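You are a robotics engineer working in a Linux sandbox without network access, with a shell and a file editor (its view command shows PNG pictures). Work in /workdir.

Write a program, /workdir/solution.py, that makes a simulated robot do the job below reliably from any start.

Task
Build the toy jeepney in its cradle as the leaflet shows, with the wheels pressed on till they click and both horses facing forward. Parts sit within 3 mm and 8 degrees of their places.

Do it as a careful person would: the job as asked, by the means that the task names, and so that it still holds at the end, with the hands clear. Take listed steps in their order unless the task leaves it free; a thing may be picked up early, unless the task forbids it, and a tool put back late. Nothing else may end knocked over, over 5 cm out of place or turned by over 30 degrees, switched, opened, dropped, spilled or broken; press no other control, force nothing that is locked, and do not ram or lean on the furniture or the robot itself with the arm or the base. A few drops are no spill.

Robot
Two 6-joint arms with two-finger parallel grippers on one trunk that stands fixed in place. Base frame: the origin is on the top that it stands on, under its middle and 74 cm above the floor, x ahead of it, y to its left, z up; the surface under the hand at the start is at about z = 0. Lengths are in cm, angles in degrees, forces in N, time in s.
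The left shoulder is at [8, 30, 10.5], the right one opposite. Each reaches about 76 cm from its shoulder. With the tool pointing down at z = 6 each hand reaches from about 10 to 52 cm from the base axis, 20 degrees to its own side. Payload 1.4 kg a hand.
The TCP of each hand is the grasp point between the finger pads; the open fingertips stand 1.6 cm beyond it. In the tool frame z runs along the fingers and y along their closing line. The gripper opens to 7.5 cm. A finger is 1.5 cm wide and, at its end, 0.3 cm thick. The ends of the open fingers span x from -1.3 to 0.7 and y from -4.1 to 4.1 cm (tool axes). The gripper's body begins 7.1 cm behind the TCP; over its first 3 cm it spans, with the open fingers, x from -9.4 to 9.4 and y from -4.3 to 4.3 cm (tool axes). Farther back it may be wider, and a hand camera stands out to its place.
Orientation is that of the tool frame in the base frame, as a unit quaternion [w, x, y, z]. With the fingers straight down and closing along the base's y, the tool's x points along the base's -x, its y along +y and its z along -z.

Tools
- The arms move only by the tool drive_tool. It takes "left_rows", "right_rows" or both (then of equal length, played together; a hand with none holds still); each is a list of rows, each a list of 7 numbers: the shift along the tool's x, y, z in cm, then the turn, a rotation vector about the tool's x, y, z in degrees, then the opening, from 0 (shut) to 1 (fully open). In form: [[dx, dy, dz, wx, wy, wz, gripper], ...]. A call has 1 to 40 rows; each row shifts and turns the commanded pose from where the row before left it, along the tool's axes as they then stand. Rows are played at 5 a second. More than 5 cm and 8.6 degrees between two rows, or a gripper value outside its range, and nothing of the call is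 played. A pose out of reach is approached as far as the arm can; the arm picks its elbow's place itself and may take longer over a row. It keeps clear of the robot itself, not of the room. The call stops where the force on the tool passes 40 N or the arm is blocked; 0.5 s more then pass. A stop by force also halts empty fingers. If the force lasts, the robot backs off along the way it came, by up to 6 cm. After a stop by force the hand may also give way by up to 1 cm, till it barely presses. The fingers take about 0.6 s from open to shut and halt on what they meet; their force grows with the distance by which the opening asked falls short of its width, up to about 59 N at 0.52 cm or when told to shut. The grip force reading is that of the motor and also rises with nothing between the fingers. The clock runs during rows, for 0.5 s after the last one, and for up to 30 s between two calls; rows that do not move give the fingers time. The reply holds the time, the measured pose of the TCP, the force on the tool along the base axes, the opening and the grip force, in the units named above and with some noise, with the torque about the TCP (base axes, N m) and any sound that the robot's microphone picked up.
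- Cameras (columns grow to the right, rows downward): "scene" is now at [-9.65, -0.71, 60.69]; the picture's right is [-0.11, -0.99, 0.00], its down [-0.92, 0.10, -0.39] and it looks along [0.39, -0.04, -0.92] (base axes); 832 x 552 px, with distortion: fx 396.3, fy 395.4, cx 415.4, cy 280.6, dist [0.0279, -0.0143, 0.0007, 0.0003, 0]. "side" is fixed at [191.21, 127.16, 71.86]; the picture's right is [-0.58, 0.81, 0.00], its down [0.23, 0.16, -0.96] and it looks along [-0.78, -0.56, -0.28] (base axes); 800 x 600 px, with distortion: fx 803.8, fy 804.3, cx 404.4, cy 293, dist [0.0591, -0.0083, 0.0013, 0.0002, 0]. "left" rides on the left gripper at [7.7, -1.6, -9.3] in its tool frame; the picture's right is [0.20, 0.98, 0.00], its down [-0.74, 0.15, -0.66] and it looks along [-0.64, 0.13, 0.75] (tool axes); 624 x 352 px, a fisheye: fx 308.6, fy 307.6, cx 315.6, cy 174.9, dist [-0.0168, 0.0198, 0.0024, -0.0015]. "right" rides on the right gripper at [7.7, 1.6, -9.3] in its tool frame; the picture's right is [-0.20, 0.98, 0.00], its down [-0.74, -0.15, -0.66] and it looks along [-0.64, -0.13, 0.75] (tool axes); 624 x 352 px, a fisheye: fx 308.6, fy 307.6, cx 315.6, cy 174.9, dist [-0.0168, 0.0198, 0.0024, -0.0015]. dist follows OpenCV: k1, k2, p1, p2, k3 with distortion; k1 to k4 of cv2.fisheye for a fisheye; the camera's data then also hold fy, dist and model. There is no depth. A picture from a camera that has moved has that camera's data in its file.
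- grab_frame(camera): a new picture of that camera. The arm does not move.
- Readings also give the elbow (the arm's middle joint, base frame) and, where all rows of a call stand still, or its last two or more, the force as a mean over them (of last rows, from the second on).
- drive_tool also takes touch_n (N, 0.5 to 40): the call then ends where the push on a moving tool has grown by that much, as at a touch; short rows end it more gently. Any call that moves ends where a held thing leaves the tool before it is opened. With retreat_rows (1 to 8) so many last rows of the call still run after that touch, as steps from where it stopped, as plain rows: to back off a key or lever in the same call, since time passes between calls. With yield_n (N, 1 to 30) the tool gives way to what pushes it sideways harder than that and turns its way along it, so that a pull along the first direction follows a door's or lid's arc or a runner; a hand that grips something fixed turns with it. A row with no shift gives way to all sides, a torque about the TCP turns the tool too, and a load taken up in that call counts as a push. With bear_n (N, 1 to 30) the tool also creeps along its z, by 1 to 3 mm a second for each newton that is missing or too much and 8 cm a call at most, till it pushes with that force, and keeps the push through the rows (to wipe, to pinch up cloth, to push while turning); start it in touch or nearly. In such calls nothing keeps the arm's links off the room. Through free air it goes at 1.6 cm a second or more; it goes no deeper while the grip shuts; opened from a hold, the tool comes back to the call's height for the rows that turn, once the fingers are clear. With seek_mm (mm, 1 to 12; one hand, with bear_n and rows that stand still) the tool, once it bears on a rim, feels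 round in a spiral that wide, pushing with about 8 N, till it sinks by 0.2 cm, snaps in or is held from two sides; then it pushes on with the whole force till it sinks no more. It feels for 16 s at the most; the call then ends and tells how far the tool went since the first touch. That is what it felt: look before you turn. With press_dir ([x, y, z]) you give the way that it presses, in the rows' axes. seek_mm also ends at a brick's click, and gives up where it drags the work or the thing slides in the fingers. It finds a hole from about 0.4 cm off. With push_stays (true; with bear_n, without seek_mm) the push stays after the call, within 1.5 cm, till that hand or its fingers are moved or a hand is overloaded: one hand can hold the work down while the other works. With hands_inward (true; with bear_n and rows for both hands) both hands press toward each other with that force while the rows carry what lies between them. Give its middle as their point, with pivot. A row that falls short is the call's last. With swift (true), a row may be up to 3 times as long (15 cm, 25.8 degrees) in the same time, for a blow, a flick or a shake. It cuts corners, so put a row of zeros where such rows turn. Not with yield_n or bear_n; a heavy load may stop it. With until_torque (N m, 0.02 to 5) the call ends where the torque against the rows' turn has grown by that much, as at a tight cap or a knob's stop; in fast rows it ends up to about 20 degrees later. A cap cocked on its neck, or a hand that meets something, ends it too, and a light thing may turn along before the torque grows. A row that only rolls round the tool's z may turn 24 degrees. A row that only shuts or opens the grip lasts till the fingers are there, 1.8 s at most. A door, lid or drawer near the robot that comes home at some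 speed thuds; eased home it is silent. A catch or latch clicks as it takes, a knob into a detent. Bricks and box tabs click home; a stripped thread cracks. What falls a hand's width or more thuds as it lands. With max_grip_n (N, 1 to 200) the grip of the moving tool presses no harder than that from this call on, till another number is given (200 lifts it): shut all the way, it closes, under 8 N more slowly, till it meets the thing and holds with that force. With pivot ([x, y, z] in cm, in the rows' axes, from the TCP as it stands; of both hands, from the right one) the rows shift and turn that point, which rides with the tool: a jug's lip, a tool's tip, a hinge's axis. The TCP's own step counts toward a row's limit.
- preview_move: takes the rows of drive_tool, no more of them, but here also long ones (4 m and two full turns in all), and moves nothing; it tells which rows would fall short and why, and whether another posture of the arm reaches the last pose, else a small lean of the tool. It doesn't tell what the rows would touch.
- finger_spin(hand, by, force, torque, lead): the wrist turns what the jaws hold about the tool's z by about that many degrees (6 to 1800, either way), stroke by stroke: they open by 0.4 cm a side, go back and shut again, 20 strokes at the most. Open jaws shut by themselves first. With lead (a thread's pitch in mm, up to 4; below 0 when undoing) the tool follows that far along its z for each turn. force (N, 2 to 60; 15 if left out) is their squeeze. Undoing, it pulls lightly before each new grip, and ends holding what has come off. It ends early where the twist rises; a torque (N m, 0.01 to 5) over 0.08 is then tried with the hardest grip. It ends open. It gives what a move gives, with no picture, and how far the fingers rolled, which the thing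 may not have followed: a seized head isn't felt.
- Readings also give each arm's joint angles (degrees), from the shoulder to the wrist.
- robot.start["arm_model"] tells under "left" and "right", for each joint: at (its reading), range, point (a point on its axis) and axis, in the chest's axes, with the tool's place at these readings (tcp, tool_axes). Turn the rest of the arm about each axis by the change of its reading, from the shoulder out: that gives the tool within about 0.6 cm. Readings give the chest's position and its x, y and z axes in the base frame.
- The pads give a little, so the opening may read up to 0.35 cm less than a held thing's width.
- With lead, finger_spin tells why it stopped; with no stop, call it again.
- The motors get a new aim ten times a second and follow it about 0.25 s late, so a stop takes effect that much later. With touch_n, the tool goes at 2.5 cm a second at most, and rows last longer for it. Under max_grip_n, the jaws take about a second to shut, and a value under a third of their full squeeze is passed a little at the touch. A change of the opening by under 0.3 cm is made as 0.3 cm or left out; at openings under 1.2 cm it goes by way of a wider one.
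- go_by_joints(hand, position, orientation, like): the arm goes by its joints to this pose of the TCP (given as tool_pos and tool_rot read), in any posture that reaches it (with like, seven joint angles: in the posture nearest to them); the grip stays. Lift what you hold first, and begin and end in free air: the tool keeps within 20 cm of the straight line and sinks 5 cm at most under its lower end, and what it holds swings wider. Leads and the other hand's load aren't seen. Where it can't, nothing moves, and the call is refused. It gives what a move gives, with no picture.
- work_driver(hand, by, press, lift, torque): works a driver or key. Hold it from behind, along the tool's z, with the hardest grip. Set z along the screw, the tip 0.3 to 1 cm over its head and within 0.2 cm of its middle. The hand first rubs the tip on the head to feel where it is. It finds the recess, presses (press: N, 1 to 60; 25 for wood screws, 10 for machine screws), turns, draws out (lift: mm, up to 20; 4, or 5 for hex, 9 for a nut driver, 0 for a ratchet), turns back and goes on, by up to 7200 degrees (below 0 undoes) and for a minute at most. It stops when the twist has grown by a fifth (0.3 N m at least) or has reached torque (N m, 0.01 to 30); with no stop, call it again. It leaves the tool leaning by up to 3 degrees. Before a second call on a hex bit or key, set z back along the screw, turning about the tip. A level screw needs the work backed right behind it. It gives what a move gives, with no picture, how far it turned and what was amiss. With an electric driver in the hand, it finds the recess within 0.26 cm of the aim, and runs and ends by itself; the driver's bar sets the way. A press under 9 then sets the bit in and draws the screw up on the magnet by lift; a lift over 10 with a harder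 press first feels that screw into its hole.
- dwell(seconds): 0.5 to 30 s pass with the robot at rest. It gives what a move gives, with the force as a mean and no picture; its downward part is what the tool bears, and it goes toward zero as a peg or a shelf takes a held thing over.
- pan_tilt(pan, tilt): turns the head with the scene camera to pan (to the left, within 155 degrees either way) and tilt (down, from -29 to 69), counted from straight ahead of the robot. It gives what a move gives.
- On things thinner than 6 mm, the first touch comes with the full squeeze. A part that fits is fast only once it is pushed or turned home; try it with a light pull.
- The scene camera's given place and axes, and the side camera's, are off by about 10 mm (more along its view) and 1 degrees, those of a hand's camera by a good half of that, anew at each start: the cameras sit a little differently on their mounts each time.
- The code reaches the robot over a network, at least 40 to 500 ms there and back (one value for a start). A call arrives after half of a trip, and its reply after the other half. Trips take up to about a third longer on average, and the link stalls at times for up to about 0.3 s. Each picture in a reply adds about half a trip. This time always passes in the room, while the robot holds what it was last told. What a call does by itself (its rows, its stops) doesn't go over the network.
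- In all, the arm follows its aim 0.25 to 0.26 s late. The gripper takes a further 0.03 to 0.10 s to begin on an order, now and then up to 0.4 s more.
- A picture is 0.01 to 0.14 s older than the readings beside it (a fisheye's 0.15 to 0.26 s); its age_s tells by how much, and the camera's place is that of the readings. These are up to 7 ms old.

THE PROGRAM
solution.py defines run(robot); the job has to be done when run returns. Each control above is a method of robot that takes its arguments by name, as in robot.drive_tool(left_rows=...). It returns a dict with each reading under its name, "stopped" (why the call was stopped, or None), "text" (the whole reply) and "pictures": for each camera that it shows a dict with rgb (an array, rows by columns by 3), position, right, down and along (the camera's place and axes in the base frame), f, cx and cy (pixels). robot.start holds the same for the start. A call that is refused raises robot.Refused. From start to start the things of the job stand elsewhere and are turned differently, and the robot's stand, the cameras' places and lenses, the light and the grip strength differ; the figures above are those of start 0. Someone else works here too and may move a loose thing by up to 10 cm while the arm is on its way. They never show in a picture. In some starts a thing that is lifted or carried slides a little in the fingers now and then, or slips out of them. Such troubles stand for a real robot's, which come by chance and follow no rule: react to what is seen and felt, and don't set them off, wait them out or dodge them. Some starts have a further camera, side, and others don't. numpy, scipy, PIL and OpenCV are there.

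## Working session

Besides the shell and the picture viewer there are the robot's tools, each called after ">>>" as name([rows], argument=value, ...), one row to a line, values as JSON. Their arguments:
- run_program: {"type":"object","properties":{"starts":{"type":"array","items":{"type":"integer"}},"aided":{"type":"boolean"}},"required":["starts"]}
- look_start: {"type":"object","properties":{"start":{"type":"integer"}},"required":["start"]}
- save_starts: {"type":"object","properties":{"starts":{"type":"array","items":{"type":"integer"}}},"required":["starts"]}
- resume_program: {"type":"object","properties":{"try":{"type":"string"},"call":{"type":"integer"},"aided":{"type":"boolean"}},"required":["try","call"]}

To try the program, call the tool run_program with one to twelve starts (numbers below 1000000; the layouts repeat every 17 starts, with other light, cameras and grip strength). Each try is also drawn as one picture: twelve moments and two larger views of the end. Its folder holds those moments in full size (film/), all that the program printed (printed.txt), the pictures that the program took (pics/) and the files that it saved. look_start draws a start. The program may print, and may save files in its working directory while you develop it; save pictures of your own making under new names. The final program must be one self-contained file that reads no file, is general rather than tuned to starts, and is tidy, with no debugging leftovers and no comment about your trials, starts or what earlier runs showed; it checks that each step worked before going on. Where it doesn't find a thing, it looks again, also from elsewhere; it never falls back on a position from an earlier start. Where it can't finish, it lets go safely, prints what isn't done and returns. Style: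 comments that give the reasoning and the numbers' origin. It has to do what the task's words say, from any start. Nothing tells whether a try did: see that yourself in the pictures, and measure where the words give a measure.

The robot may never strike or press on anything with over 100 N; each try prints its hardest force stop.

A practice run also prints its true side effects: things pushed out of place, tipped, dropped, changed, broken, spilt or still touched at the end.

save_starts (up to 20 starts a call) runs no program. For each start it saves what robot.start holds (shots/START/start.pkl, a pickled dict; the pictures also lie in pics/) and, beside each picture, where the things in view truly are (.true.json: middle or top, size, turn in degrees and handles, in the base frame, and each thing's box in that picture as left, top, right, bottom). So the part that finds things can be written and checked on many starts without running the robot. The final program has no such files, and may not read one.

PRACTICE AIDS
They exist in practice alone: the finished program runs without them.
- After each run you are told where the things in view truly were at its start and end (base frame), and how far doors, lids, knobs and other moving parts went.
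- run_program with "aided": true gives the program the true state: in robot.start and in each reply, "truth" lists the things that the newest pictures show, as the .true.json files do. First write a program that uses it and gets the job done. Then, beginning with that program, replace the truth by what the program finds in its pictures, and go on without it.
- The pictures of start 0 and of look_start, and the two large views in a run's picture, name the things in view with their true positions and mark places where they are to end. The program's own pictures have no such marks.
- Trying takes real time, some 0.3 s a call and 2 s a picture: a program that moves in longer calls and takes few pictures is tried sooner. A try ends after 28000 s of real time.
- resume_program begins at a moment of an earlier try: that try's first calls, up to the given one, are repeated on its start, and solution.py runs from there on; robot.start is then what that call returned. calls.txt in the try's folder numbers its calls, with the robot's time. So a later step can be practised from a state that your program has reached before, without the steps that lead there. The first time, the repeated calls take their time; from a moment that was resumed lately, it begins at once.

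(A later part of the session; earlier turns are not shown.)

>>> run_program(starts=[34,35,36,54,38,39,41,42,43,47,48,50], aided=true)

```text
start 34: the program ran to its end; ended at 329 s after 99 calls; force stops 1, the hardest at 46 N; side effects: none; picture: runs/013_start34/film.png
truly, at the start (base frame, cm): side panel middle [37.3, 23.8, 3.9], turned -50.0 degrees; toy horse middle [46.6, 14.0, 2.6], turned 40.0 degrees; toy bench middle [60.1, 12.7, 1.1], turned 65.0 degrees; side panel middle [8.5, -16.2, 3.9], turned -42.0 degrees; toy horse middle [18.1, -25.6, 2.6], turned -132.0 degrees; toy bench middle [59.3, 21.9, 1.1], turned -135.0 degrees; windscreen middle [40.7, 9.0, 3.9], turned -50.0 degrees; toy bonnet middle [39.5, 42.0, 2.0], turned -93.0 degrees; toy roof middle [-9.7, -25.1, 1.5], turned -150.0 degrees; route sign middle [36.2, 4.0, 1.3], turned -144.0 degrees; toy wheel middle [28.4, 21.9, 3.0], turned -50.0 degrees; toy wheel middle [33.9, 15.4, 3.0], turned -50.0 degrees; toy wheel middle [10.6, -7.3, 3.0], turned 138.0 degrees; toy wheel middle [17.0, -13.0, 3.0], turned 138.0 degrees; parts board middle [36.8, 18.1, 0.8], turned -140.0 degrees; jeepney leaflet middle [43.5, -23.8, 13.3], turned -134.0 degrees
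truly, at the end (base frame, cm): side panel middle [36.7, 23.4, 3.9], turned -50.0 degrees; toy horse middle [46.6, 14.0, 2.6], turned 40.0 degrees; toy bench middle [64.9, 21.7, 1.1], turned 41.0 degrees; side panel middle [8.1, -15.4, 3.9], turned -38.0 degrees; toy horse middle [18.3, -24.3, 2.6], turned -128.0 degrees; toy bench middle [59.3, 21.9, 1.1], turned -135.0 degrees; windscreen middle [38.9, 11.1, 1.6], turned 130.0 degrees; toy bonnet middle [39.5, 42.0, 2.0], turned -93.0 degrees; toy roof middle [-9.7, -25.1, 1.5], turned -150.0 degrees; route sign middle [36.2, 4.0, 1.3], turned -144.0 degrees; toy wheel middle [28.4, 21.9, 3.0], turned -50.0 degrees; toy wheel middle [33.9, 15.4, 3.0], turned -50.0 degrees; toy wheel middle [9.3, -6.2, 3.0], turned -38.0 degrees; toy wheel middle [16.0, -11.4, 3.0], turned -38.0 degrees; jeepney chassis middle [29.0, -0.8, 3.8], turned -45.0 degrees; parts board middle [36.8, 18.1, 0.8], turned -140.0 degrees
Stopped, as there is no way to bring the wheel to its place. Not in place: wheel, wheel, wheel, wheel, bench, bench, windscreen, bonnet, panel, panel, roof, sign, horse, horse.

start 35: the program ran to its end; ended at 981 s after 437 calls; force stops 0; side effects: none; picture: runs/013_start35/film.png
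truly, at the start (base frame, cm): side panel middle [18.8, 52.6, 3.9], turned 5.0 degrees; toy horse middle [32.2, 54.4, 2.6], turned 95.0 degrees; toy bench middle [13.6, 68.1, 1.1], turned -70.0 degrees; side panel middle [24.0, 11.0, 3.9], turned -3.0 degrees; toy horse middle [37.4, 9.6, 2.6], turned -93.0 degrees; toy bench middle [23.0, 74.3, 1.1], turned -66.0 degrees; windscreen middle [32.8, 46.7, 3.9], turned 5.0 degrees; toy bonnet middle [38.5, 79.7, 2.0], turned 34.0 degrees; toy roof middle [43.7, -4.7, 1.5], turned 92.0 degrees; route sign middle [36.9, 26.4, 1.3], turned 100.0 degrees; toy wheel middle [15.2, 44.2, 3.0], turned 5.0 degrees; toy wheel middle [23.7, 45.0, 3.0], turned 5.0 degrees; toy wheel middle [20.1, 19.2, 3.0], turned 177.0 degrees; toy wheel middle [28.6, 18.8, 3.0], turned 177.0 degrees; jeepney chassis middle [31.1, 35.0, 3.8], turned 0.0 degrees; jeepney leaflet middle [60.1, 36.3, 13.3], turned -92.0 degrees
truly, at the end (base frame, cm): side panel middle [35.2, 38.6, 7.9], turned 1.0 degrees; toy horse middle [20.4, 36.4, 10.0], turned 0.0 degrees; toy bench middle [36.8, 37.0, 5.9], turned -180.0 degrees; side panel middle [35.2, 31.5, 7.9], turned 0.0 degrees; toy horse middle [20.4, 33.3, 10.0], turned 0.0 degrees; toy bench middle [36.7, 33.1, 5.9], turned -180.0 degrees; windscreen middle [26.7, 35.0, 7.9], turned 0.0 degrees; toy bonnet middle [22.4, 34.9, 6.8], turned 0.0 degrees; toy roof middle [34.3, 34.9, 11.9], turned 0.0 degrees; route sign middle [27.3, 34.9, 12.9], turned 0.0 degrees; toy wheel middle [22.1, 40.0, 3.0], turned 0.0 degrees; toy wheel middle [38.1, 40.1, 3.0], turned 0.0 degrees; toy wheel middle [22.2, 29.8, 3.0], turned -180.0 degrees; toy wheel middle [38.2, 30.0, 3.0], turned -180.0 degrees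; parts board middle [24.1, 49.0, 0.8], turned -84.0 degrees
The jeepney is built.

start 36: the program ran to its end; ended at 1112 s after 515 calls; force stops 0; side effects: jeep side0 is still touched; picture: runs/013_start36/film.png
truly, at the start (base frame, cm): side panel middle [54.2, 37.0, 3.9], turned -44.0 degrees; toy horse middle [64.5, 28.2, 2.6], turned 46.0 degrees; toy bench middle [56.9, 12.0, 1.1], turned 158.0 degrees; side panel middle [21.6, 2.3, 3.9], turned -43.0 degrees; toy horse middle [31.0, -7.4, 2.6], turned -133.0 degrees; toy bench middle [76.0, 17.6, 1.1], turned -127.0 degrees; windscreen middle [59.2, 22.6, 3.9], turned -44.0 degrees; toy bonnet middle [74.8, 37.4, 2.0], turned 136.0 degrees; toy roof middle [18.6, -16.8, 1.5], turned -79.0 degrees; route sign middle [45.2, 25.2, 1.3], turned 67.0 degrees; toy wheel middle [45.6, 34.1, 3.0], turned -43.0 degrees; toy wheel middle [51.8, 28.3, 3.0], turned -43.0 degrees; toy wheel middle [23.9, 11.1, 3.0], turned 137.0 degrees; toy wheel middle [30.1, 5.3, 3.0], turned 137.0 degrees; jeepney chassis middle [43.2, 13.4, 3.8], turned -45.0 degrees; parts board middle [54.4, 31.3, 0.8], turned -134.0 degrees
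truly, at the end (base frame, cm): side panel middle [18.8, 4.5, 5.0], turned -42.0 degrees; toy horse middle [65.3, 27.3, 2.6], turned 46.0 degrees; toy bench middle [45.8, 8.0, 5.9], turned 135.0 degrees; side panel middle [43.6, 7.9, 7.9], turned -45.0 degrees; toy horse middle [30.9, -7.5, 2.6], turned -133.0 degrees; toy bench middle [48.5, 10.7, 5.9], turned 135.0 degrees; windscreen middle [40.0, 16.4, 7.9], turned -45.0 degrees; toy bonnet middle [36.9, 19.5, 6.8], turned -44.0 degrees; toy roof middle [18.6, -16.8, 1.5], turned -79.0 degrees; route sign middle [45.2, 25.2, 1.3], turned 67.0 degrees; toy wheel middle [40.4, 23.2, 3.0], turned -45.0 degrees; toy wheel middle [51.8, 11.9, 3.0], turned 135.0 degrees; toy wheel middle [33.3, 16.0, 3.0], turned 135.0 degrees; toy wheel middle [44.6, 4.7, 3.0], turned -45.0 degrees; parts board middle [27.1, 2.4, 0.8], turned -133.0 degrees; jeepney chassis middle [43.1, 13.3, 3.8], turned -45.0 degrees
time up

start 54: the program ran to its end; ended at 859 s after 588 calls; force stops 0; side effects: jeep screen is still touched; picture: runs/013_start54/film.png
truly, at the start (base frame, cm): side panel middle [58.2, 33.5, 3.9], turned -55.0 degrees; toy horse middle [66.6, 22.9, 2.6], turned 35.0 degrees; toy bench middle [79.4, 28.9, 1.1], turned -64.0 degrees; side panel middle [24.1, 1.7, 3.9], turned -45.0 degrees; toy horse middle [33.2, -8.3, 2.6], turned -135.0 degrees; toy bench middle [79.2, 47.6, 1.1], turned 165.0 degrees; windscreen middle [60.3, 18.4, 3.9], turned -55.0 degrees; toy bonnet middle [42.8, 55.9, 2.0], turned -21.0 degrees; toy roof middle [26.3, -17.3, 1.5], turned 121.0 degrees; route sign middle [33.5, 28.8, 1.3], turned -151.0 degrees; toy wheel middle [49.2, 32.3, 3.0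], turned -55.0 degrees; toy wheel middle [54.1, 25.4, 3.0], turned -55.0 degrees; toy wheel middle [26.8, 10.4, 3.0], turned 135.0 degrees; toy wheel middle [32.8, 4.4, 3.0], turned 135.0 degrees; jeepney chassis middle [46.7, 16.9, 3.8], turned -45.0 degrees; parts board middle [57.3, 27.9, 0.8], turned -145.0 degrees
truly, at the end (base frame, cm): side panel middle [58.2, 33.4, 3.9], turned -55.0 degrees; toy horse middle [66.6, 22.8, 2.6], turned 35.0 degrees; toy bench middle [79.4, 28.9, 1.1], turned -64.0 degrees; side panel middle [25.0, 0.5, 3.9], turned -46.0 degrees; toy horse middle [33.9, -9.7, 2.6], turned -136.0 degrees; toy bench middle [79.2, 47.6, 1.1], turned 165.0 degrees; windscreen middle [39.2, -4.3, 4.6], turned -45.0 degrees; toy bonnet middle [42.8, 55.9, 2.0], turned -21.0 degrees; toy roof middle [26.3, -17.3, 1.5], turned 121.0 degrees; route sign middle [33.5, 28.8, 1.3], turned -151.0 degrees; toy wheel middle [43.9, 26.8, 3.0], turned -44.0 degrees; toy wheel middle [54.1, 25.3, 3.0], turned -55.0 degrees; toy wheel middle [27.8, 9.1, 3.0], turned 134.0 degrees; toy wheel middle [33.7, 3.0, 3.0], turned 134.0 degrees; parts board middle [30.7, 0.4, 0.8], turned -136.0 degrees; jeepney leaflet middle [61.2, -9.1, 13.3], turned -137.0 degrees
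time up

start 38: the program ran to its end; ended at 878 s after 542 calls; force stops 0; side effects: none; picture: runs/013_start38/film.png
truly, at the start (base frame, cm): side panel middle [55.0, 45.1, 3.9], turned -45.0 degrees; toy horse middle [65.0, 36.1, 2.6], turned 45.0 degrees; toy bench middle [54.7, 23.9, 1.1], turned 114.0 degrees; side panel middle [25.9, 4.1, 3.9], turned -27.0 degrees; toy horse middle [37.6, -2.7, 2.6], turned -117.0 degrees; toy bench middle [66.4, 46.4, 1.1], turned 149.0 degrees; windscreen middle [59.6, 30.6, 3.9], turned -45.0 degrees; toy bonnet middle [56.1, 61.3, 2.0], turned 63.0 degrees; toy roof middle [16.4, -8.4, 1.5], turned -51.0 degrees; route sign middle [41.9, 9.8, 1.8], turned -58.0 degrees; toy wheel middle [46.3, 42.5, 3.0], turned -45.0 degrees; toy wheel middle [52.3, 36.5, 3.0], turned -45.0 degrees; toy wheel middle [25.8, 13.2, 3.0], turned 153.0 degrees; toy wheel middle [33.3, 9.3, 3.0], turned 153.0 degrees; parts board middle [31.3, 5.8, 0.8], turned -117.0 degrees; jeepney leaflet middle [59.7, -2.1, 13.3], turned -133.0 degrees
truly, at the end (base frame, cm): side panel middle [48.7, 20.1, 7.9], turned -44.0 degrees; toy horse middle [36.8, 29.1, 10.0], turned -47.0 degrees; toy bench middle [46.0, 15.1, 5.9], turned 136.0 degrees; side panel middle [43.7, 15.0, 7.9], turned -44.0 degrees; toy horse middle [34.5, 26.8, 10.0], turned -45.0 degrees; toy bench middle [48.7, 17.8, 5.9], turned 136.0 degrees; windscreen middle [40.2, 23.4, 7.9], turned -44.0 degrees; toy bonnet middle [37.0, 26.5, 6.8], turned -45.0 degrees; toy roof middle [45.7, 18.1, 11.9], turned -44.0 degrees; route sign middle [40.6, 23.0, 12.9], turned -44.0 degrees; toy wheel middle [40.5, 30.3, 3.0], turned -44.0 degrees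; toy wheel middle [51.9, 19.1, 3.0], turned -44.0 degrees; toy wheel middle [33.3, 23.0, 3.0], turned 136.0 degrees; toy wheel middle [44.8, 11.8, 3.0], turned 135.0 degrees
The jeepney is built.

start 39: the program ran to its end; ended at 1025 s after 589 calls; force stops 0; side effects: none; picture: runs/013_start39/film.png
truly, at the start (base frame, cm): side panel middle [51.8, 39.0, 3.9], turned -48.0 degrees; toy horse middle [61.3, 29.4, 2.6], turned 42.0 degrees; toy bench middle [36.6, 60.5, 1.1], turned -164.0 degrees; side panel middle [17.2, 9.4, 3.9], turned -46.0 degrees; toy horse middle [26.1, -0.8, 2.6], turned -136.0 degrees; toy bench middle [68.2, 43.1, 1.1], turned 90.0 degrees; windscreen middle [55.6, 24.3, 3.9], turned -48.0 degrees; toy bonnet middle [76.9, 56.3, 2.0], turned 143.0 degrees; toy roof middle [11.8, -11.7, 1.5], turned 21.0 degrees; route sign middle [20.8, 10.0, 2.1], turned -146.0 degrees; toy wheel middle [43.0, 36.9, 3.0], turned -48.0 degrees; toy wheel middle [48.6, 30.5, 3.0], turned -48.0 degrees; toy wheel middle [20.0, 18.0, 3.0], turned 134.0 degrees; toy wheel middle [25.9, 11.9, 3.0], turned 134.0 degrees; jeepney leaflet middle [61.1, 1.2, 13.3], turned -134.0 degrees; parts board middle [22.9, 9.3, 0.8], turned -136.0 degrees
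truly, at the end (base frame, cm): side panel middle [48.7, 20.0, 7.9], turned -45.0 degrees; toy horse middle [36.6, 29.0, 10.0], turned -45.0 degrees; toy bench middle [46.0, 15.0, 5.9], turned 136.0 degrees; side panel middle [43.8, 15.0, 7.9], turned -44.0 degrees; toy horse middle [34.4, 26.8, 10.0], turned -44.0 degrees; toy bench middle [48.7, 17.8, 5.9], turned -44.0 degrees; windscreen middle [40.1, 23.5, 7.9], turned -45.0 degrees; toy bonnet middle [36.9, 26.5, 6.8], turned -44.0 degrees; toy roof middle [45.5, 18.2, 11.9], turned -45.0 degrees; route sign middle [40.5, 23.2, 12.9], turned -45.0 degrees; toy wheel middle [40.4, 30.3, 3.0], turned 136.0 degrees; toy wheel middle [51.9, 19.1, 3.0], turned 136.0 degrees; toy wheel middle [33.3, 23.0, 3.0], turned 136.0 degrees; toy wheel middle [44.8, 11.8, 3.0], turned 136.0 degrees
The jeepney is built.

start 41: the program ran to its end; ended at 857 s after 455 calls; force stops 0; side effects: none; picture: runs/013_start41/film.png
truly, at the start (base frame, cm): side panel middle [27.9, 53.2, 3.9], turned 5.0 degrees; toy horse middle [41.3, 55.0, 2.6], turned 95.0 degrees; toy bench middle [42.6, 38.1, 1.1], turned 162.0 degrees; side panel middle [22.6, -1.5, 3.9], turned 11.0 degrees; toy horse middle [36.0, 0.5, 2.6], turned -79.0 degrees; toy bench middle [52.6, 59.4, 1.1], turned 69.0 degrees; windscreen middle [41.9, 47.3, 3.9], turned 5.0 degrees; toy bonnet middle [9.0, 59.0, 2.0], turned -122.0 degrees; toy roof middle [43.2, -21.1, 1.5], turned 62.0 degrees; route sign middle [38.0, 15.6, 1.3], turned 64.0 degrees; toy wheel middle [24.3, 44.9, 3.0], turned 5.0 degrees; toy wheel middle [32.8, 45.6, 3.0], turned 5.0 degrees; toy wheel middle [16.9, 5.5, 3.0], turned -169.0 degrees;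 toy wheel middle [25.2, 7.2, 3.0], turned -169.0 degrees; parts board middle [32.2, 49.5, 0.8], turned -85.0 degrees; parts board middle [25.8, 3.2, 0.8], turned -79.0 degrees
truly, at the end (base frame, cm): side panel middle [40.2, 28.5, 7.9], turned 0.0 degrees; toy horse middle [25.4, 26.5, 10.0], turned 0.0 degrees; toy bench middle [41.7, 27.0, 5.9], turned -180.0 degrees; side panel middle [40.2, 21.5, 7.9], turned 0.0 degrees; toy horse middle [25.4, 23.3, 10.0], turned 1.0 degrees; toy bench middle [41.8, 23.1, 5.9], turned -179.0 degrees; windscreen middle [31.7, 24.9, 7.9], turned 0.0 degrees; toy bonnet middle [27.4, 24.9, 6.8], turned 0.0 degrees; toy roof middle [39.4, 25.1, 11.9], turned 0.0 degrees; route sign middle [32.3, 25.1, 12.9], turned 180.0 degrees; toy wheel middle [27.1, 30.0, 3.0], turned 0.0 degrees; toy wheel middle [43.1, 30.1, 3.0], turned 0.0 degrees; toy wheel middle [27.2, 19.8, 3.0], turned -180.0 degrees; toy wheel middle [43.2, 20.0, 3.0], turned -180.0 degrees
-13.5 14.4 205.0 [-29.  25. 100.  -2.  25.   3.]
-13.5 14.3 202.0 [-26.  24. 105.  -6.  23. -13.]
-13.5 14.5 202.0 [-34.  29.  98.  -4.  17.  18.]
0 15.2 182.0 [-10.  31.  79.  36.  23.   1.]
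0 15.3 180.0 [-3. 25. 94. 22. -1. -8.]
0 15.4 179.0 [-5. 29. 81. 34.  8.  2.]
-5 14.1 160.0 [-15.  18. 101.  -7.  -7.  18.]
-5 13.9 159.0 [-18.  18. 106. -17.  10.  12.]
-5 14.5 158.0 [-27.  35.  73.  47.  24.  88.]
The jeepney is built.

start 42: the program ran to its end; ended at 1180 s after 539 calls; force stops 0; side effects: jeep horse0 is still touched; picture: runs/013_start42/film.png
truly, at the start (base frame, cm): side panel middle [58.0, 28.7, 3.9], turned -44.0 degrees; toy horse middle [68.3, 19.9, 2.6], turned 46.0 degrees; toy bench middle [68.1, 33.3, 1.1], turned 158.0 degrees; side panel middle [23.4, 2.5, 3.9], turned -56.0 degrees; toy horse middle [30.4, -9.0, 2.6], turned -146.0 degrees; toy bench middle [69.9, 48.1, 1.1], turned 2.0 degrees; windscreen middle [63.0, 14.3, 3.9], turned -44.0 degrees; toy bonnet middle [52.3, 53.6, 2.0], turned -52.0 degrees; toy roof middle [21.1, -23.9, 1.5], turned -36.0 degrees; route sign middle [14.3, -9.9, 1.3], turned -122.0 degrees; toy wheel middle [49.4, 25.9, 3.0], turned -43.0 degrees; toy wheel middle [55.5, 20.0, 3.0], turned -43.0 degrees; toy wheel middle [27.6, 10.6, 3.0], turned 124.0 degrees; toy wheel middle [32.4, 3.5, 3.0], turned 124.0 degrees; jeepney chassis middle [43.2, 13.4, 3.8], turned -45.0 degrees; parts board middle [58.1, 23.1, 0.8], turned -134.0 degrees
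truly, at the end (base frame, cm): side panel middle [48.7, 13.0, 7.9], turned -44.0 degrees; toy horse middle [70.2, 18.8, 4.1], turned 39.0 degrees; toy bench middle [46.0, 8.0, 5.9], turned 136.0 degrees; side panel middle [43.7, 7.9, 7.9], turned -44.0 degrees; toy horse middle [34.4, 19.7, 10.0], turned -45.0 degrees; toy bench middle [48.7, 10.8, 5.9], turned -44.0 degrees; windscreen middle [40.0, 16.4, 7.9], turned -45.0 degrees; toy bonnet middle [36.9, 19.4, 6.8], turned -44.0 degrees; toy roof middle [45.6, 11.1, 11.9], turned -45.0 degrees; route sign middle [40.5, 16.1, 12.9], turned -45.0 degrees; toy wheel middle [40.4, 23.2, 3.0], turned -44.0 degrees; toy wheel middle [51.8, 12.1, 3.0], turned -44.0 degrees; toy wheel middle [33.3, 16.0, 3.0], turned 136.0 degrees; toy wheel middle [44.7, 4.8, 3.0], turned -44.0 degrees; parts board middle [60.7, 23.1, 0.8], turned -142.0 degrees; jeepney chassis middle [43.2, 13.4, 3.8], turned -44.0 degrees
time up

start 43: the program ran to its end; ended at 846 s after 494 calls; force stops 0; side effects: none; picture: runs/013_start43/film.png
truly, at the start (base frame, cm): side panel middle [53.4, 43.2, 3.9], turned -45.0 degrees; toy horse middle [63.5, 34.2, 2.6], turned 45.0 degrees; toy bench middle [61.0, 49.3, 1.1], turned -24.0 degrees; side panel middle [25.4, 7.4, 3.9], turned -26.0 degrees; toy horse middle [37.2, 0.7, 2.6], turned -116.0 degrees; toy bench middle [54.1, 21.7, 1.1], turned -42.0 degrees; windscreen middle [58.1, 28.7, 3.9], turned -45.0 degrees; toy bonnet middle [76.1, 41.0, 2.0], turned 29.0 degrees; toy roof middle [20.1, -15.9, 1.5], turned 46.0 degrees; route sign middle [15.5, 1.8, 1.3], turned 7.0 degrees; toy wheel middle [44.7, 40.5, 3.0], turned -45.0 degrees; toy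 wheel middle [50.8, 34.6, 3.0], turned -45.0 degrees; toy wheel middle [25.1, 16.4, 3.0], turned 154.0 degrees; toy wheel middle [32.7, 12.7, 3.0], turned 154.0 degrees; parts board middle [30.8, 9.2, 0.8], turned -116.0 degrees; jeepney leaflet middle [63.1, -1.8, 13.3], turned -137.0 degrees
truly, at the end (base frame, cm): side panel middle [48.8, 20.0, 7.9], turned -44.0 degrees; toy horse middle [36.8, 29.1, 10.0], turned -47.0 degrees; toy bench middle [48.7, 17.8, 5.9], turned -44.0 degrees; side panel middle [43.8, 15.0, 7.9], turned -44.0 degrees; toy horse middle [34.5, 26.8, 10.0], turned -46.0 degrees; toy bench middle [45.9, 15.0, 5.9], turned -45.0 degrees; windscreen middle [40.2, 23.5, 7.9], turned -44.0 degrees; toy bonnet middle [37.1, 26.5, 6.8], turned -45.0 degrees; toy roof middle [45.7, 18.0, 11.9], turned -44.0 degrees; route sign middle [40.6, 23.0, 12.9], turned 136.0 degrees; toy wheel middle [40.5, 30.3, 3.0], turned -44.0 degrees; toy wheel middle [51.9, 19.1, 3.0], turned -44.0 degrees; toy wheel middle [33.3, 23.0, 3.0], turned 135.0 degrees; toy wheel middle [44.8, 11.8, 3.0], turned 135.0 degrees
The jeepney is built.

start 47: the program ran to its end; ended at 276 s after 131 calls; force stops 0; side effects: none; picture: runs/013_start47/film.png
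truly, at the start (base frame, cm): side panel middle [50.8, 49.5, 3.9], turned -50.0 degrees; toy horse middle [60.0, 39.5, 2.6], turned 40.0 degrees; toy bench middle [65.9, 28.3, 1.1], turned -46.0 degrees; side panel middle [21.8, 11.1, 3.9], turned -39.0 degrees; toy horse middle [31.8, 2.0, 2.6], turned -129.0 degrees; toy bench middle [73.9, 51.6, 1.1], turned -48.0 degrees; windscreen middle [54.0, 34.6, 3.9], turned -50.0 degrees; toy bonnet middle [61.9, 51.9, 2.0], turned -129.0 degrees; toy roof middle [20.8, -14.3, 1.5], turned -141.0 degrees; route sign middle [25.7, 24.4, 0.4], turned 152.0 degrees; toy wheel middle [41.9, 47.6, 3.0], turned -50.0 degrees; toy wheel middle [47.3, 41.1, 3.0], turned -50.0 degrees; toy wheel middle [23.6, 20.0, 3.0], turned 141.0 degrees; toy wheel middle [30.1, 14.7, 3.0], turned 141.0 degrees; parts board middle [50.3, 43.8, 0.8], turned -140.0 degrees; jeepney leaflet middle [62.1, -0.9, 13.3], turned -140.0 degrees
truly, at the end (base frame, cm): side panel middle [50.9, 49.4, 3.9], turned -50.0 degrees; toy horse middle [60.1, 39.5, 2.6], turned 40.0 degrees; toy bench middle [65.9, 28.3, 1.1], turned -46.0 degrees; side panel middle [21.8, 11.1, 3.9], turned -39.0 degrees; toy horse middle [31.8, 2.0, 2.6], turned -129.0 degrees; toy bench middle [68.5, 54.4, 1.1], turned -69.0 degrees; windscreen middle [54.1, 34.6, 3.9], turned -50.0 degrees; toy bonnet middle [61.9, 51.9, 2.0], turned -129.0 degrees; toy roof middle [20.8, -14.3, 1.5], turned -141.0 degrees; route sign middle [25.7, 24.4, 0.4], turned 152.0 degrees; toy wheel middle [40.4, 30.3, 3.0], turned -45.0 degrees; toy wheel middle [51.8, 19.1, 3.0], turned 135.0 degrees; toy wheel middle [33.3, 23.1, 3.0], turned 135.0 degrees; toy wheel middle [44.7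, 11.9, 3.0], turned 135.0 degrees
Stopped, as there is no way to bring the bench to its place. Not in place: bench, bench, windscreen, bonnet, panel, panel, roof, sign, horse, horse.

start 48: the program ran to its end; ended at 824 s after 467 calls; force stops 0; side effects: none; picture: runs/013_start48/film.png
truly, at the start (base frame, cm): side panel middle [45.5, 20.0, 3.9], turned -42.0 degrees; toy horse middle [56.0, 11.5, 2.6], turned 48.0 degrees; toy bench middle [42.0, 34.7, 1.1], turned 108.0 degrees; side panel middle [12.4, -13.2, 3.9], turned -51.0 degrees; toy horse middle [20.3, -24.2, 2.6], turned -141.0 degrees; toy bench middle [74.8, 18.1, 1.1], turned 46.0 degrees; windscreen middle [50.8, 5.8, 3.9], turned -42.0 degrees; toy bonnet middle [55.2, 37.7, 2.0], turned -130.0 degrees; toy roof middle [-9.0, -22.3, 1.5], turned -127.0 degrees; route sign middle [5.2, 8.2, 1.3], turned 6.0 degrees; toy wheel middle [36.9, 16.9, 3.0], turned -42.0 degrees; toy wheel middle [43.3, 11.2, 3.0], turned -42.0 degrees; toy wheel middle [16.0, -4.9, 3.0], turned 129.0 degrees; toy wheel middle [21.3, -11.5, 3.0], turned 129.0 degrees; parts board middle [45.8, 14.3, 0.8], turned -132.0 degrees; jeepney chassis middle [29.1, -0.8, 3.8], turned -45.0 degrees
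truly, at the end (base frame, cm): side panel middle [34.6, -1.2, 7.9], turned -45.0 degrees; toy horse middle [22.6, 7.8, 10.0], turned -44.0 degrees; toy bench middle [31.8, -6.2, 5.9], turned 135.0 degrees; side panel middle [29.6, -6.3, 7.9], turned -45.0 degrees; toy horse middle [20.4, 5.6, 10.0], turned -44.0 degrees; windscreen middle [26.0, 2.3, 7.9], turned -45.0 degrees; toy bonnet middle [22.9, 5.3, 6.8], turned -44.0 degrees; toy roof middle [31.4, -3.1, 11.9], turned -45.0 degrees; route sign middle [26.4, 1.9, 12.9], turned -45.0 degrees; toy wheel middle [26.3, 9.1, 3.0], turned -45.0 degrees; toy wheel middle [37.7, -2.2, 3.0], turned 135.0 degrees; toy wheel middle [19.2, 1.8, 3.0], turned 135.0 degrees; toy wheel middle [30.6, -9.4, 3.0], turned -45.0 degrees
The jeepney is built.

start 50: the program ran to its end; ended at 991 s after 637 calls; force stops 1, the hardest at 40 N; side effects: jeep side0 is still touched; picture: runs/013_start50/film.png
truly, at the start (base frame, cm): side panel middle [56.3, 33.2, 3.9], turned -50.0 degrees; toy horse middle [65.5, 23.3, 2.6], turned 40.0 degrees; toy bench middle [61.4, 42.3, 1.1], turned 113.0 degrees; side panel middle [14.6, 5.5, 3.9], turned -29.0 degrees; toy horse middle [26.1, -1.7, 2.6], turned -119.0 degrees; toy bench middle [80.7, 30.8, 1.1], turned 3.0 degrees; windscreen middle [59.7, 18.3, 3.9], turned -50.0 degrees; toy bonnet middle [68.6, 51.9, 2.0], turned 37.0 degrees; toy roof middle [24.4, -22.9, 1.5], turned 77.0 degrees; route sign middle [60.6, 8.7, 1.3], turned -35.0 degrees; toy wheel middle [47.4, 31.3, 3.0], turned -50.0 degrees; toy wheel middle [52.9, 24.8, 3.0], turned -50.0 degrees; toy wheel middle [14.8, 14.6, 3.0], turned 151.0 degrees; toy wheel middle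 [22.2, 10.5, 3.0], turned 151.0 degrees; jeepney chassis middle [43.2, 13.4, 3.8], turned -45.0 degrees; parts board middle [55.8, 27.5, 0.8], turned -140.0 degrees
truly, at the end (base frame, cm): side panel middle [48.9, 12.7, 10.1], turned -45.0 degrees; toy horse middle [65.7, 23.2, 2.6], turned 40.0 degrees; toy bench middle [45.8, 8.0, 5.9], turned 134.0 degrees; side panel middle [43.6, 7.9, 7.9], turned -45.0 degrees; toy horse middle [26.1, -1.7, 2.6], turned -119.0 degrees; toy bench middle [48.5, 10.7, 5.9], turned -44.0 degrees; windscreen middle [40.0, 16.4, 7.9], turned -45.0 degrees; toy bonnet middle [37.0, 19.6, 6.8], turned -45.0 degrees; toy roof middle [24.4, -22.9, 1.5], turned 77.0 degrees; route sign middle [60.6, 8.7, 1.3], turned -35.0 degrees; toy wheel middle [40.4, 23.2, 3.0], turned -45.0 degrees; toy wheel middle [51.8, 11.9, 3.0], turned -45.0 degrees; toy wheel middle [44.6, 4.8, 3.0], turned 135.0 degrees; jeepney chassis middle [43.1, 13.4, 3.8], turned -45.0 degrees; parts board middle [56.1, 27.3, 0.8], turned -140.0 degrees; jeepney leaflet middle [60.7, -10.7, 13.3], turned -134.0 degrees
time up
```

```bash
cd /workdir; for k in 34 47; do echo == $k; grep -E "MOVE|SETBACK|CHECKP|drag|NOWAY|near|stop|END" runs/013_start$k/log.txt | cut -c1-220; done
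```

```text
== 34
  34  100.7   7.1m r rows 22  lag 0.00 0.00 0.00 | 0.0 0.0 0.0 F 0 -2 5 w 7.5 stopped in row 19 (right hand): the force on the tool passed its limit at 46 N (the readings are from after the stop); the commanded pose is n
  35  104.8   7.4m r rows 17  lag 1.63 0.00 0.68 | -2.6 0.7 3.6 F -0 1 -4 w 7.5  stops so far: 1, the hardest at 46 N
  36  108.5   7.5m l rows 15  lag 0.01 -0.09 0.19 | -0.1 -0.3 -0.2 F -3 4 -2 w 7.48  stops so far: 1, the hardest at 46 N
  38  115.7   8.0m l rows 27  lag -0.08 0.17 0.09 | 0.1 -0.2 0.8 F 1 -2 2 w 7.48  stops so far: 1, the hardest at 46 N
  40  119.1   8.3m l rows 9  lag 0.04 0.16 0.00 | -0.0 0.5 -0.2 F -2 4 -2 w 7.48  stops so far: 1, the hardest at 46 N
  42  124.4   8.7m l rows 10  lag -0.03 -0.20 0.05 | 0.4 0.3 -0.1 F 1 -1 3 w 7.48  stops so far: 1, the hardest at 46 N
  43  128.8   8.9m r rows 19  lag 0.24 -0.00 0.14 | 0.2 0.3 0.5 F -2 -1 -1 w 7.5  stops so far: 1, the hardest at 46 N
  45  135.6   9.4m r rows 19  lag -0.14 -0.17 0.05 | -0.0 -0.2 -0.4 F 0 1 -3 w 7.5  stops so far: 1, the hardest at 46 N
  46  139.4   9.6m l rows 15  lag 0.11 0.01 0.17 | -0.0 -0.2 -0.0 F -4 6 -2 w 7.48  stops so far: 1, the hardest at 46 N
  48  143.8   9.9m l rows 11  lag -0.18 -0.13 0.02 | 0.0 -0.5 0.7 F 2 -4 1 w 7.48  stops so far: 1, the hardest at 46 N
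  50  148.6  10.2m l rows 7  lag 0.10 -0.09 0.06 | 0.1 0.6 0.7 F 0 -1 -1 w 7.48  stops so far: 1, the hardest at 46 N
  51  152.1  10.4m r rows 14  lag -0.05 -0.00 0.25 | -0.4 0.1 0.7 F 0 -2 1 w 7.48  stops so far: 1, the hardest at 46 N
  53  156.2  10.7m r rows 14  lag -0.04 -0.11 0.05 | -0.0 -0.1 -0.3 F -0 1 -3 w 7.5  stops so far: 1, the hardest at 46 N
  54  159.4  10.9m l rows 13  lag -0.07 0.02 0.33 | 0.3 0.0 0.6 F 0 0 2 w 7.48  stops so far: 1, the hardest at 46 N
  56  162.4  11.1m l rows 8  lag -0.07 0.23 0.17 | -0.1 0.1 0.0 F 0 -1 2 w 7.48  stops so far: 1, the hardest at 46 N
  58  167.6  11.5m l rows 9  lag -0.04 -0.19 0.05 | -0.2 0.5 -0.2 F -2 1 -3 w 7.48  stops so far: 1, the hardest at 46 N
  59  172.2  11.7m r rows 20  lag 0.14 0.08 0.28 | 0.3 0.3 0.3 F -3 -4 -3 w 7.5  stops so far: 1, the hardest at 46 N
  61  178.8  12.1m r rows 20  lag 1.91 -1.57 1.38 | -0.9 1.7 11.1 F 1 -1 -0 w 7.5  stops so far: 1, the hardest at 46 N
  63  181.5  12.2m r rows 7  lag -0.18 0.12 -0.04 | -0.4 -0.4 0.8 F 1 2 -3 w 7.5  stops so far: 1, the hardest at 46 N
  64  183.6  12.4m l rows 7  lag -0.12 -0.04 0.16 | -0.4 -0.0 -0.1 F 1 0 0 w 7.48  stops so far: 1, the hardest at 46 N
  66  187.7  12.6m l rows 7  lag 0.12 -0.21 0.05 | 0.4 0.2 0.9 F 1 1 -3 w 7.48  stops so far: 1, the hardest at 46 N
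  67  193.8  12.9m r rows 27  lag -2.51 5.00 0.72 | -11.9 -7.9 -7.9 F 4 -8 17 w 7.5  stops so far: 1, the hardest at 46 N
CHECKPOINT 0 call 68
  68  193.8  13.1m    SETBACK there is no way to bring the wheel to its place
  69  202.1  13.6m r rows 13  lag 10.01 -3.87 1.29 | 5.2 15.8 -1.8 F -1 -1 2 w 7.5  stops so far: 1, the hardest at 46 N
  71  213.6  14.3m r rows 34  lag 0.14 0.04 -0.05 | -0.3 0.2 0.2 F -1 -1 -2 w 7.5  stops so far: 1, the hardest at 46 N
  72  217.0  14.5m l rows 14  lag -0.03 0.17 0.11 | 0.2 0.2 0.7 F 0 1 -1 w 7.48  stops so far: 1, the hardest at 46 N
  74  222.0  14.8m l rows 14  lag -0.06 -0.00 -0.03 | -0.0 0.4 0.0 F 1 -0 -3 w 7.48  stops so far: 1, the hardest at 46 N
  75  229.7  15.3m r rows 35  lag -0.16 -0.15 0.05 | 0.1 -0.1 -0.6 F -2 -4 -0 w 7.5  stops so far: 1, the hardest at 46 N
  77  240.6  16.0m r rows 35  lag 0.11 0.10 -0.13 | -0.3 0.0 0.1 F 0 1 -4 w 7.5  stops so far: 1, the hardest at 46 N
  78  242.4  16.1m l rows 6  lag -0.06 0.05 0.17 | -0.5 0.3 0.2 F -0 -1 1 w 7.48  stops so far: 1, the hardest at 46 N
  80  250.3  16.7m l rows 16  lag -0.01 -0.27 0.05 | 0.2 -0.3 -0.2 F 2 1 -1 w 7.48  stops so far: 1, the hardest at 46 N
  82  258.4  17.3m l rows 14  lag -0.04 -0.06 -0.05 | 0.3 0.4 0.7 F -1 2 -4 w 7.48  stops so far: 1, the hardest at 46 N
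  83  266.1  17.7m r rows 34  lag -0.24 0.04 0.22 | -0.4 -0.3 -0.5 F -1 -4 1 w 7.5  stops so far: 1, the hardest at 46 N
  84  266.1  17.9m    SETBACK there is no way to bring the wheel to its place
  85  273.4  18.6m r rows 2  lag -0.35 0.11 0.08 | -0.2 -0.4 -0.3 F 2 1 -2 w 7.5  stops so far: 1, the hardest at 46 N
  87  277.5  19.0m r rows 7  lag -0.09 0.21 0.04 | -0.2 0.0 0.1 F 1 0 -1 w 7.5  stops so far: 1, the hardest at 46 N
  89  281.2  19.3m r rows 7  lag 0.11 -0.80 0.02 | 1.3 0.6 -1.1 F -2 -4 -1 w 7.5  stops so far: 1, the hardest at 46 N
  91  285.4  19.6m r rows 3  lag 0.00 -0.43 -0.02 | 0.7 0.3 -0.9 F 1 2 -3 w 7.5  stops so far: 1, the hardest at 46 N
  93  295.2  20.2m r rows 35  lag 0.07 -0.01 0.01 | -0.1 0.2 0.1 F -0 -0 -2 w 7.5  stops so far: 1, the hardest at 46 N
  94  298.7  20.4m l rows 14  lag 0.01 -0.26 0.07 | 0.2 -0.4 -0.0 F 1 -1 2 w 7.48  stops so far: 1, the hardest at 46 N
  96  307.3  20.9m l rows 14  lag 0.01 -0.17 0.00 | 0.3 0.3 0.5 F -0 2 -4 w 7.48  stops so far: 1, the hardest at 46 N
  97  315.0  21.2m r rows 34  lag -0.07 -0.28 0.05 | 0.4 0.0 -0.7 F -2 -3 0 w 7.5  stops so far: 1, the hardest at 46 N
  98  315.0  21.4m    SETBACK there is no way to bring the wheel to its place
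  99  328.9  21.9m r rows 34  lag -0.01 0.08 -0.02 | -0.3 0.2 0.2 F -0 -0 -1 w 7.5  stops so far: 1, the hardest at 46 N
END real 1312.6259219646454 cpu 108.617260075
== 47
CHECKPOINT 0 call 18
  18   21.6   2.4m MOVE wheel left cost 0.6 grip -0.23 0.05 0.87 | -119.3 119.3 -15.7 skew 0 0 0 to chassis
CHECKPOINT 1 call 40
  40   79.6   6.3m MOVE wheel left cost 3.2 grip 0.00 0.05 0.90 | -127.3 127.3 0.0 skew 0 0 0 to chassis
CHECKPOINT 2 call 60
  60  111.6   9.2m MOVE wheel left cost 0.7 grip 0.00 0.05 0.90 | -127.3 127.3 0.0 skew 0 0 0 to chassis
CHECKPOINT 3 call 81
  81  148.9  12.3m MOVE wheel left cost 0.9 grip 0.00 0.05 0.90 | -127.3 127.3 0.0 skew 0 0 0 to chassis
CHECKPOINT 4 call 103
 103  182.7  15.1m    drag 77.04 49.07 3.08 -4.90 1.01 0.00 -4.57 0.09 3.09 1.97 -0.70 -0.10
 115  212.1  17.0m    drag 71.66 52.80 3.17 -3.07 2.56 0.00 -1.20 -0.39 3.17 1.23 2.11 -1.10
 126  243.5  18.7m    SETBACK there is no way to bring the bench to its place
 128  253.7  19.3m    SETBACK there is no way to bring the bench to its place
 130  263.0  19.9m    SETBACK there is no way to bring the bench to its place
END real 1219.4607145786285 cpu 88.309697853
```

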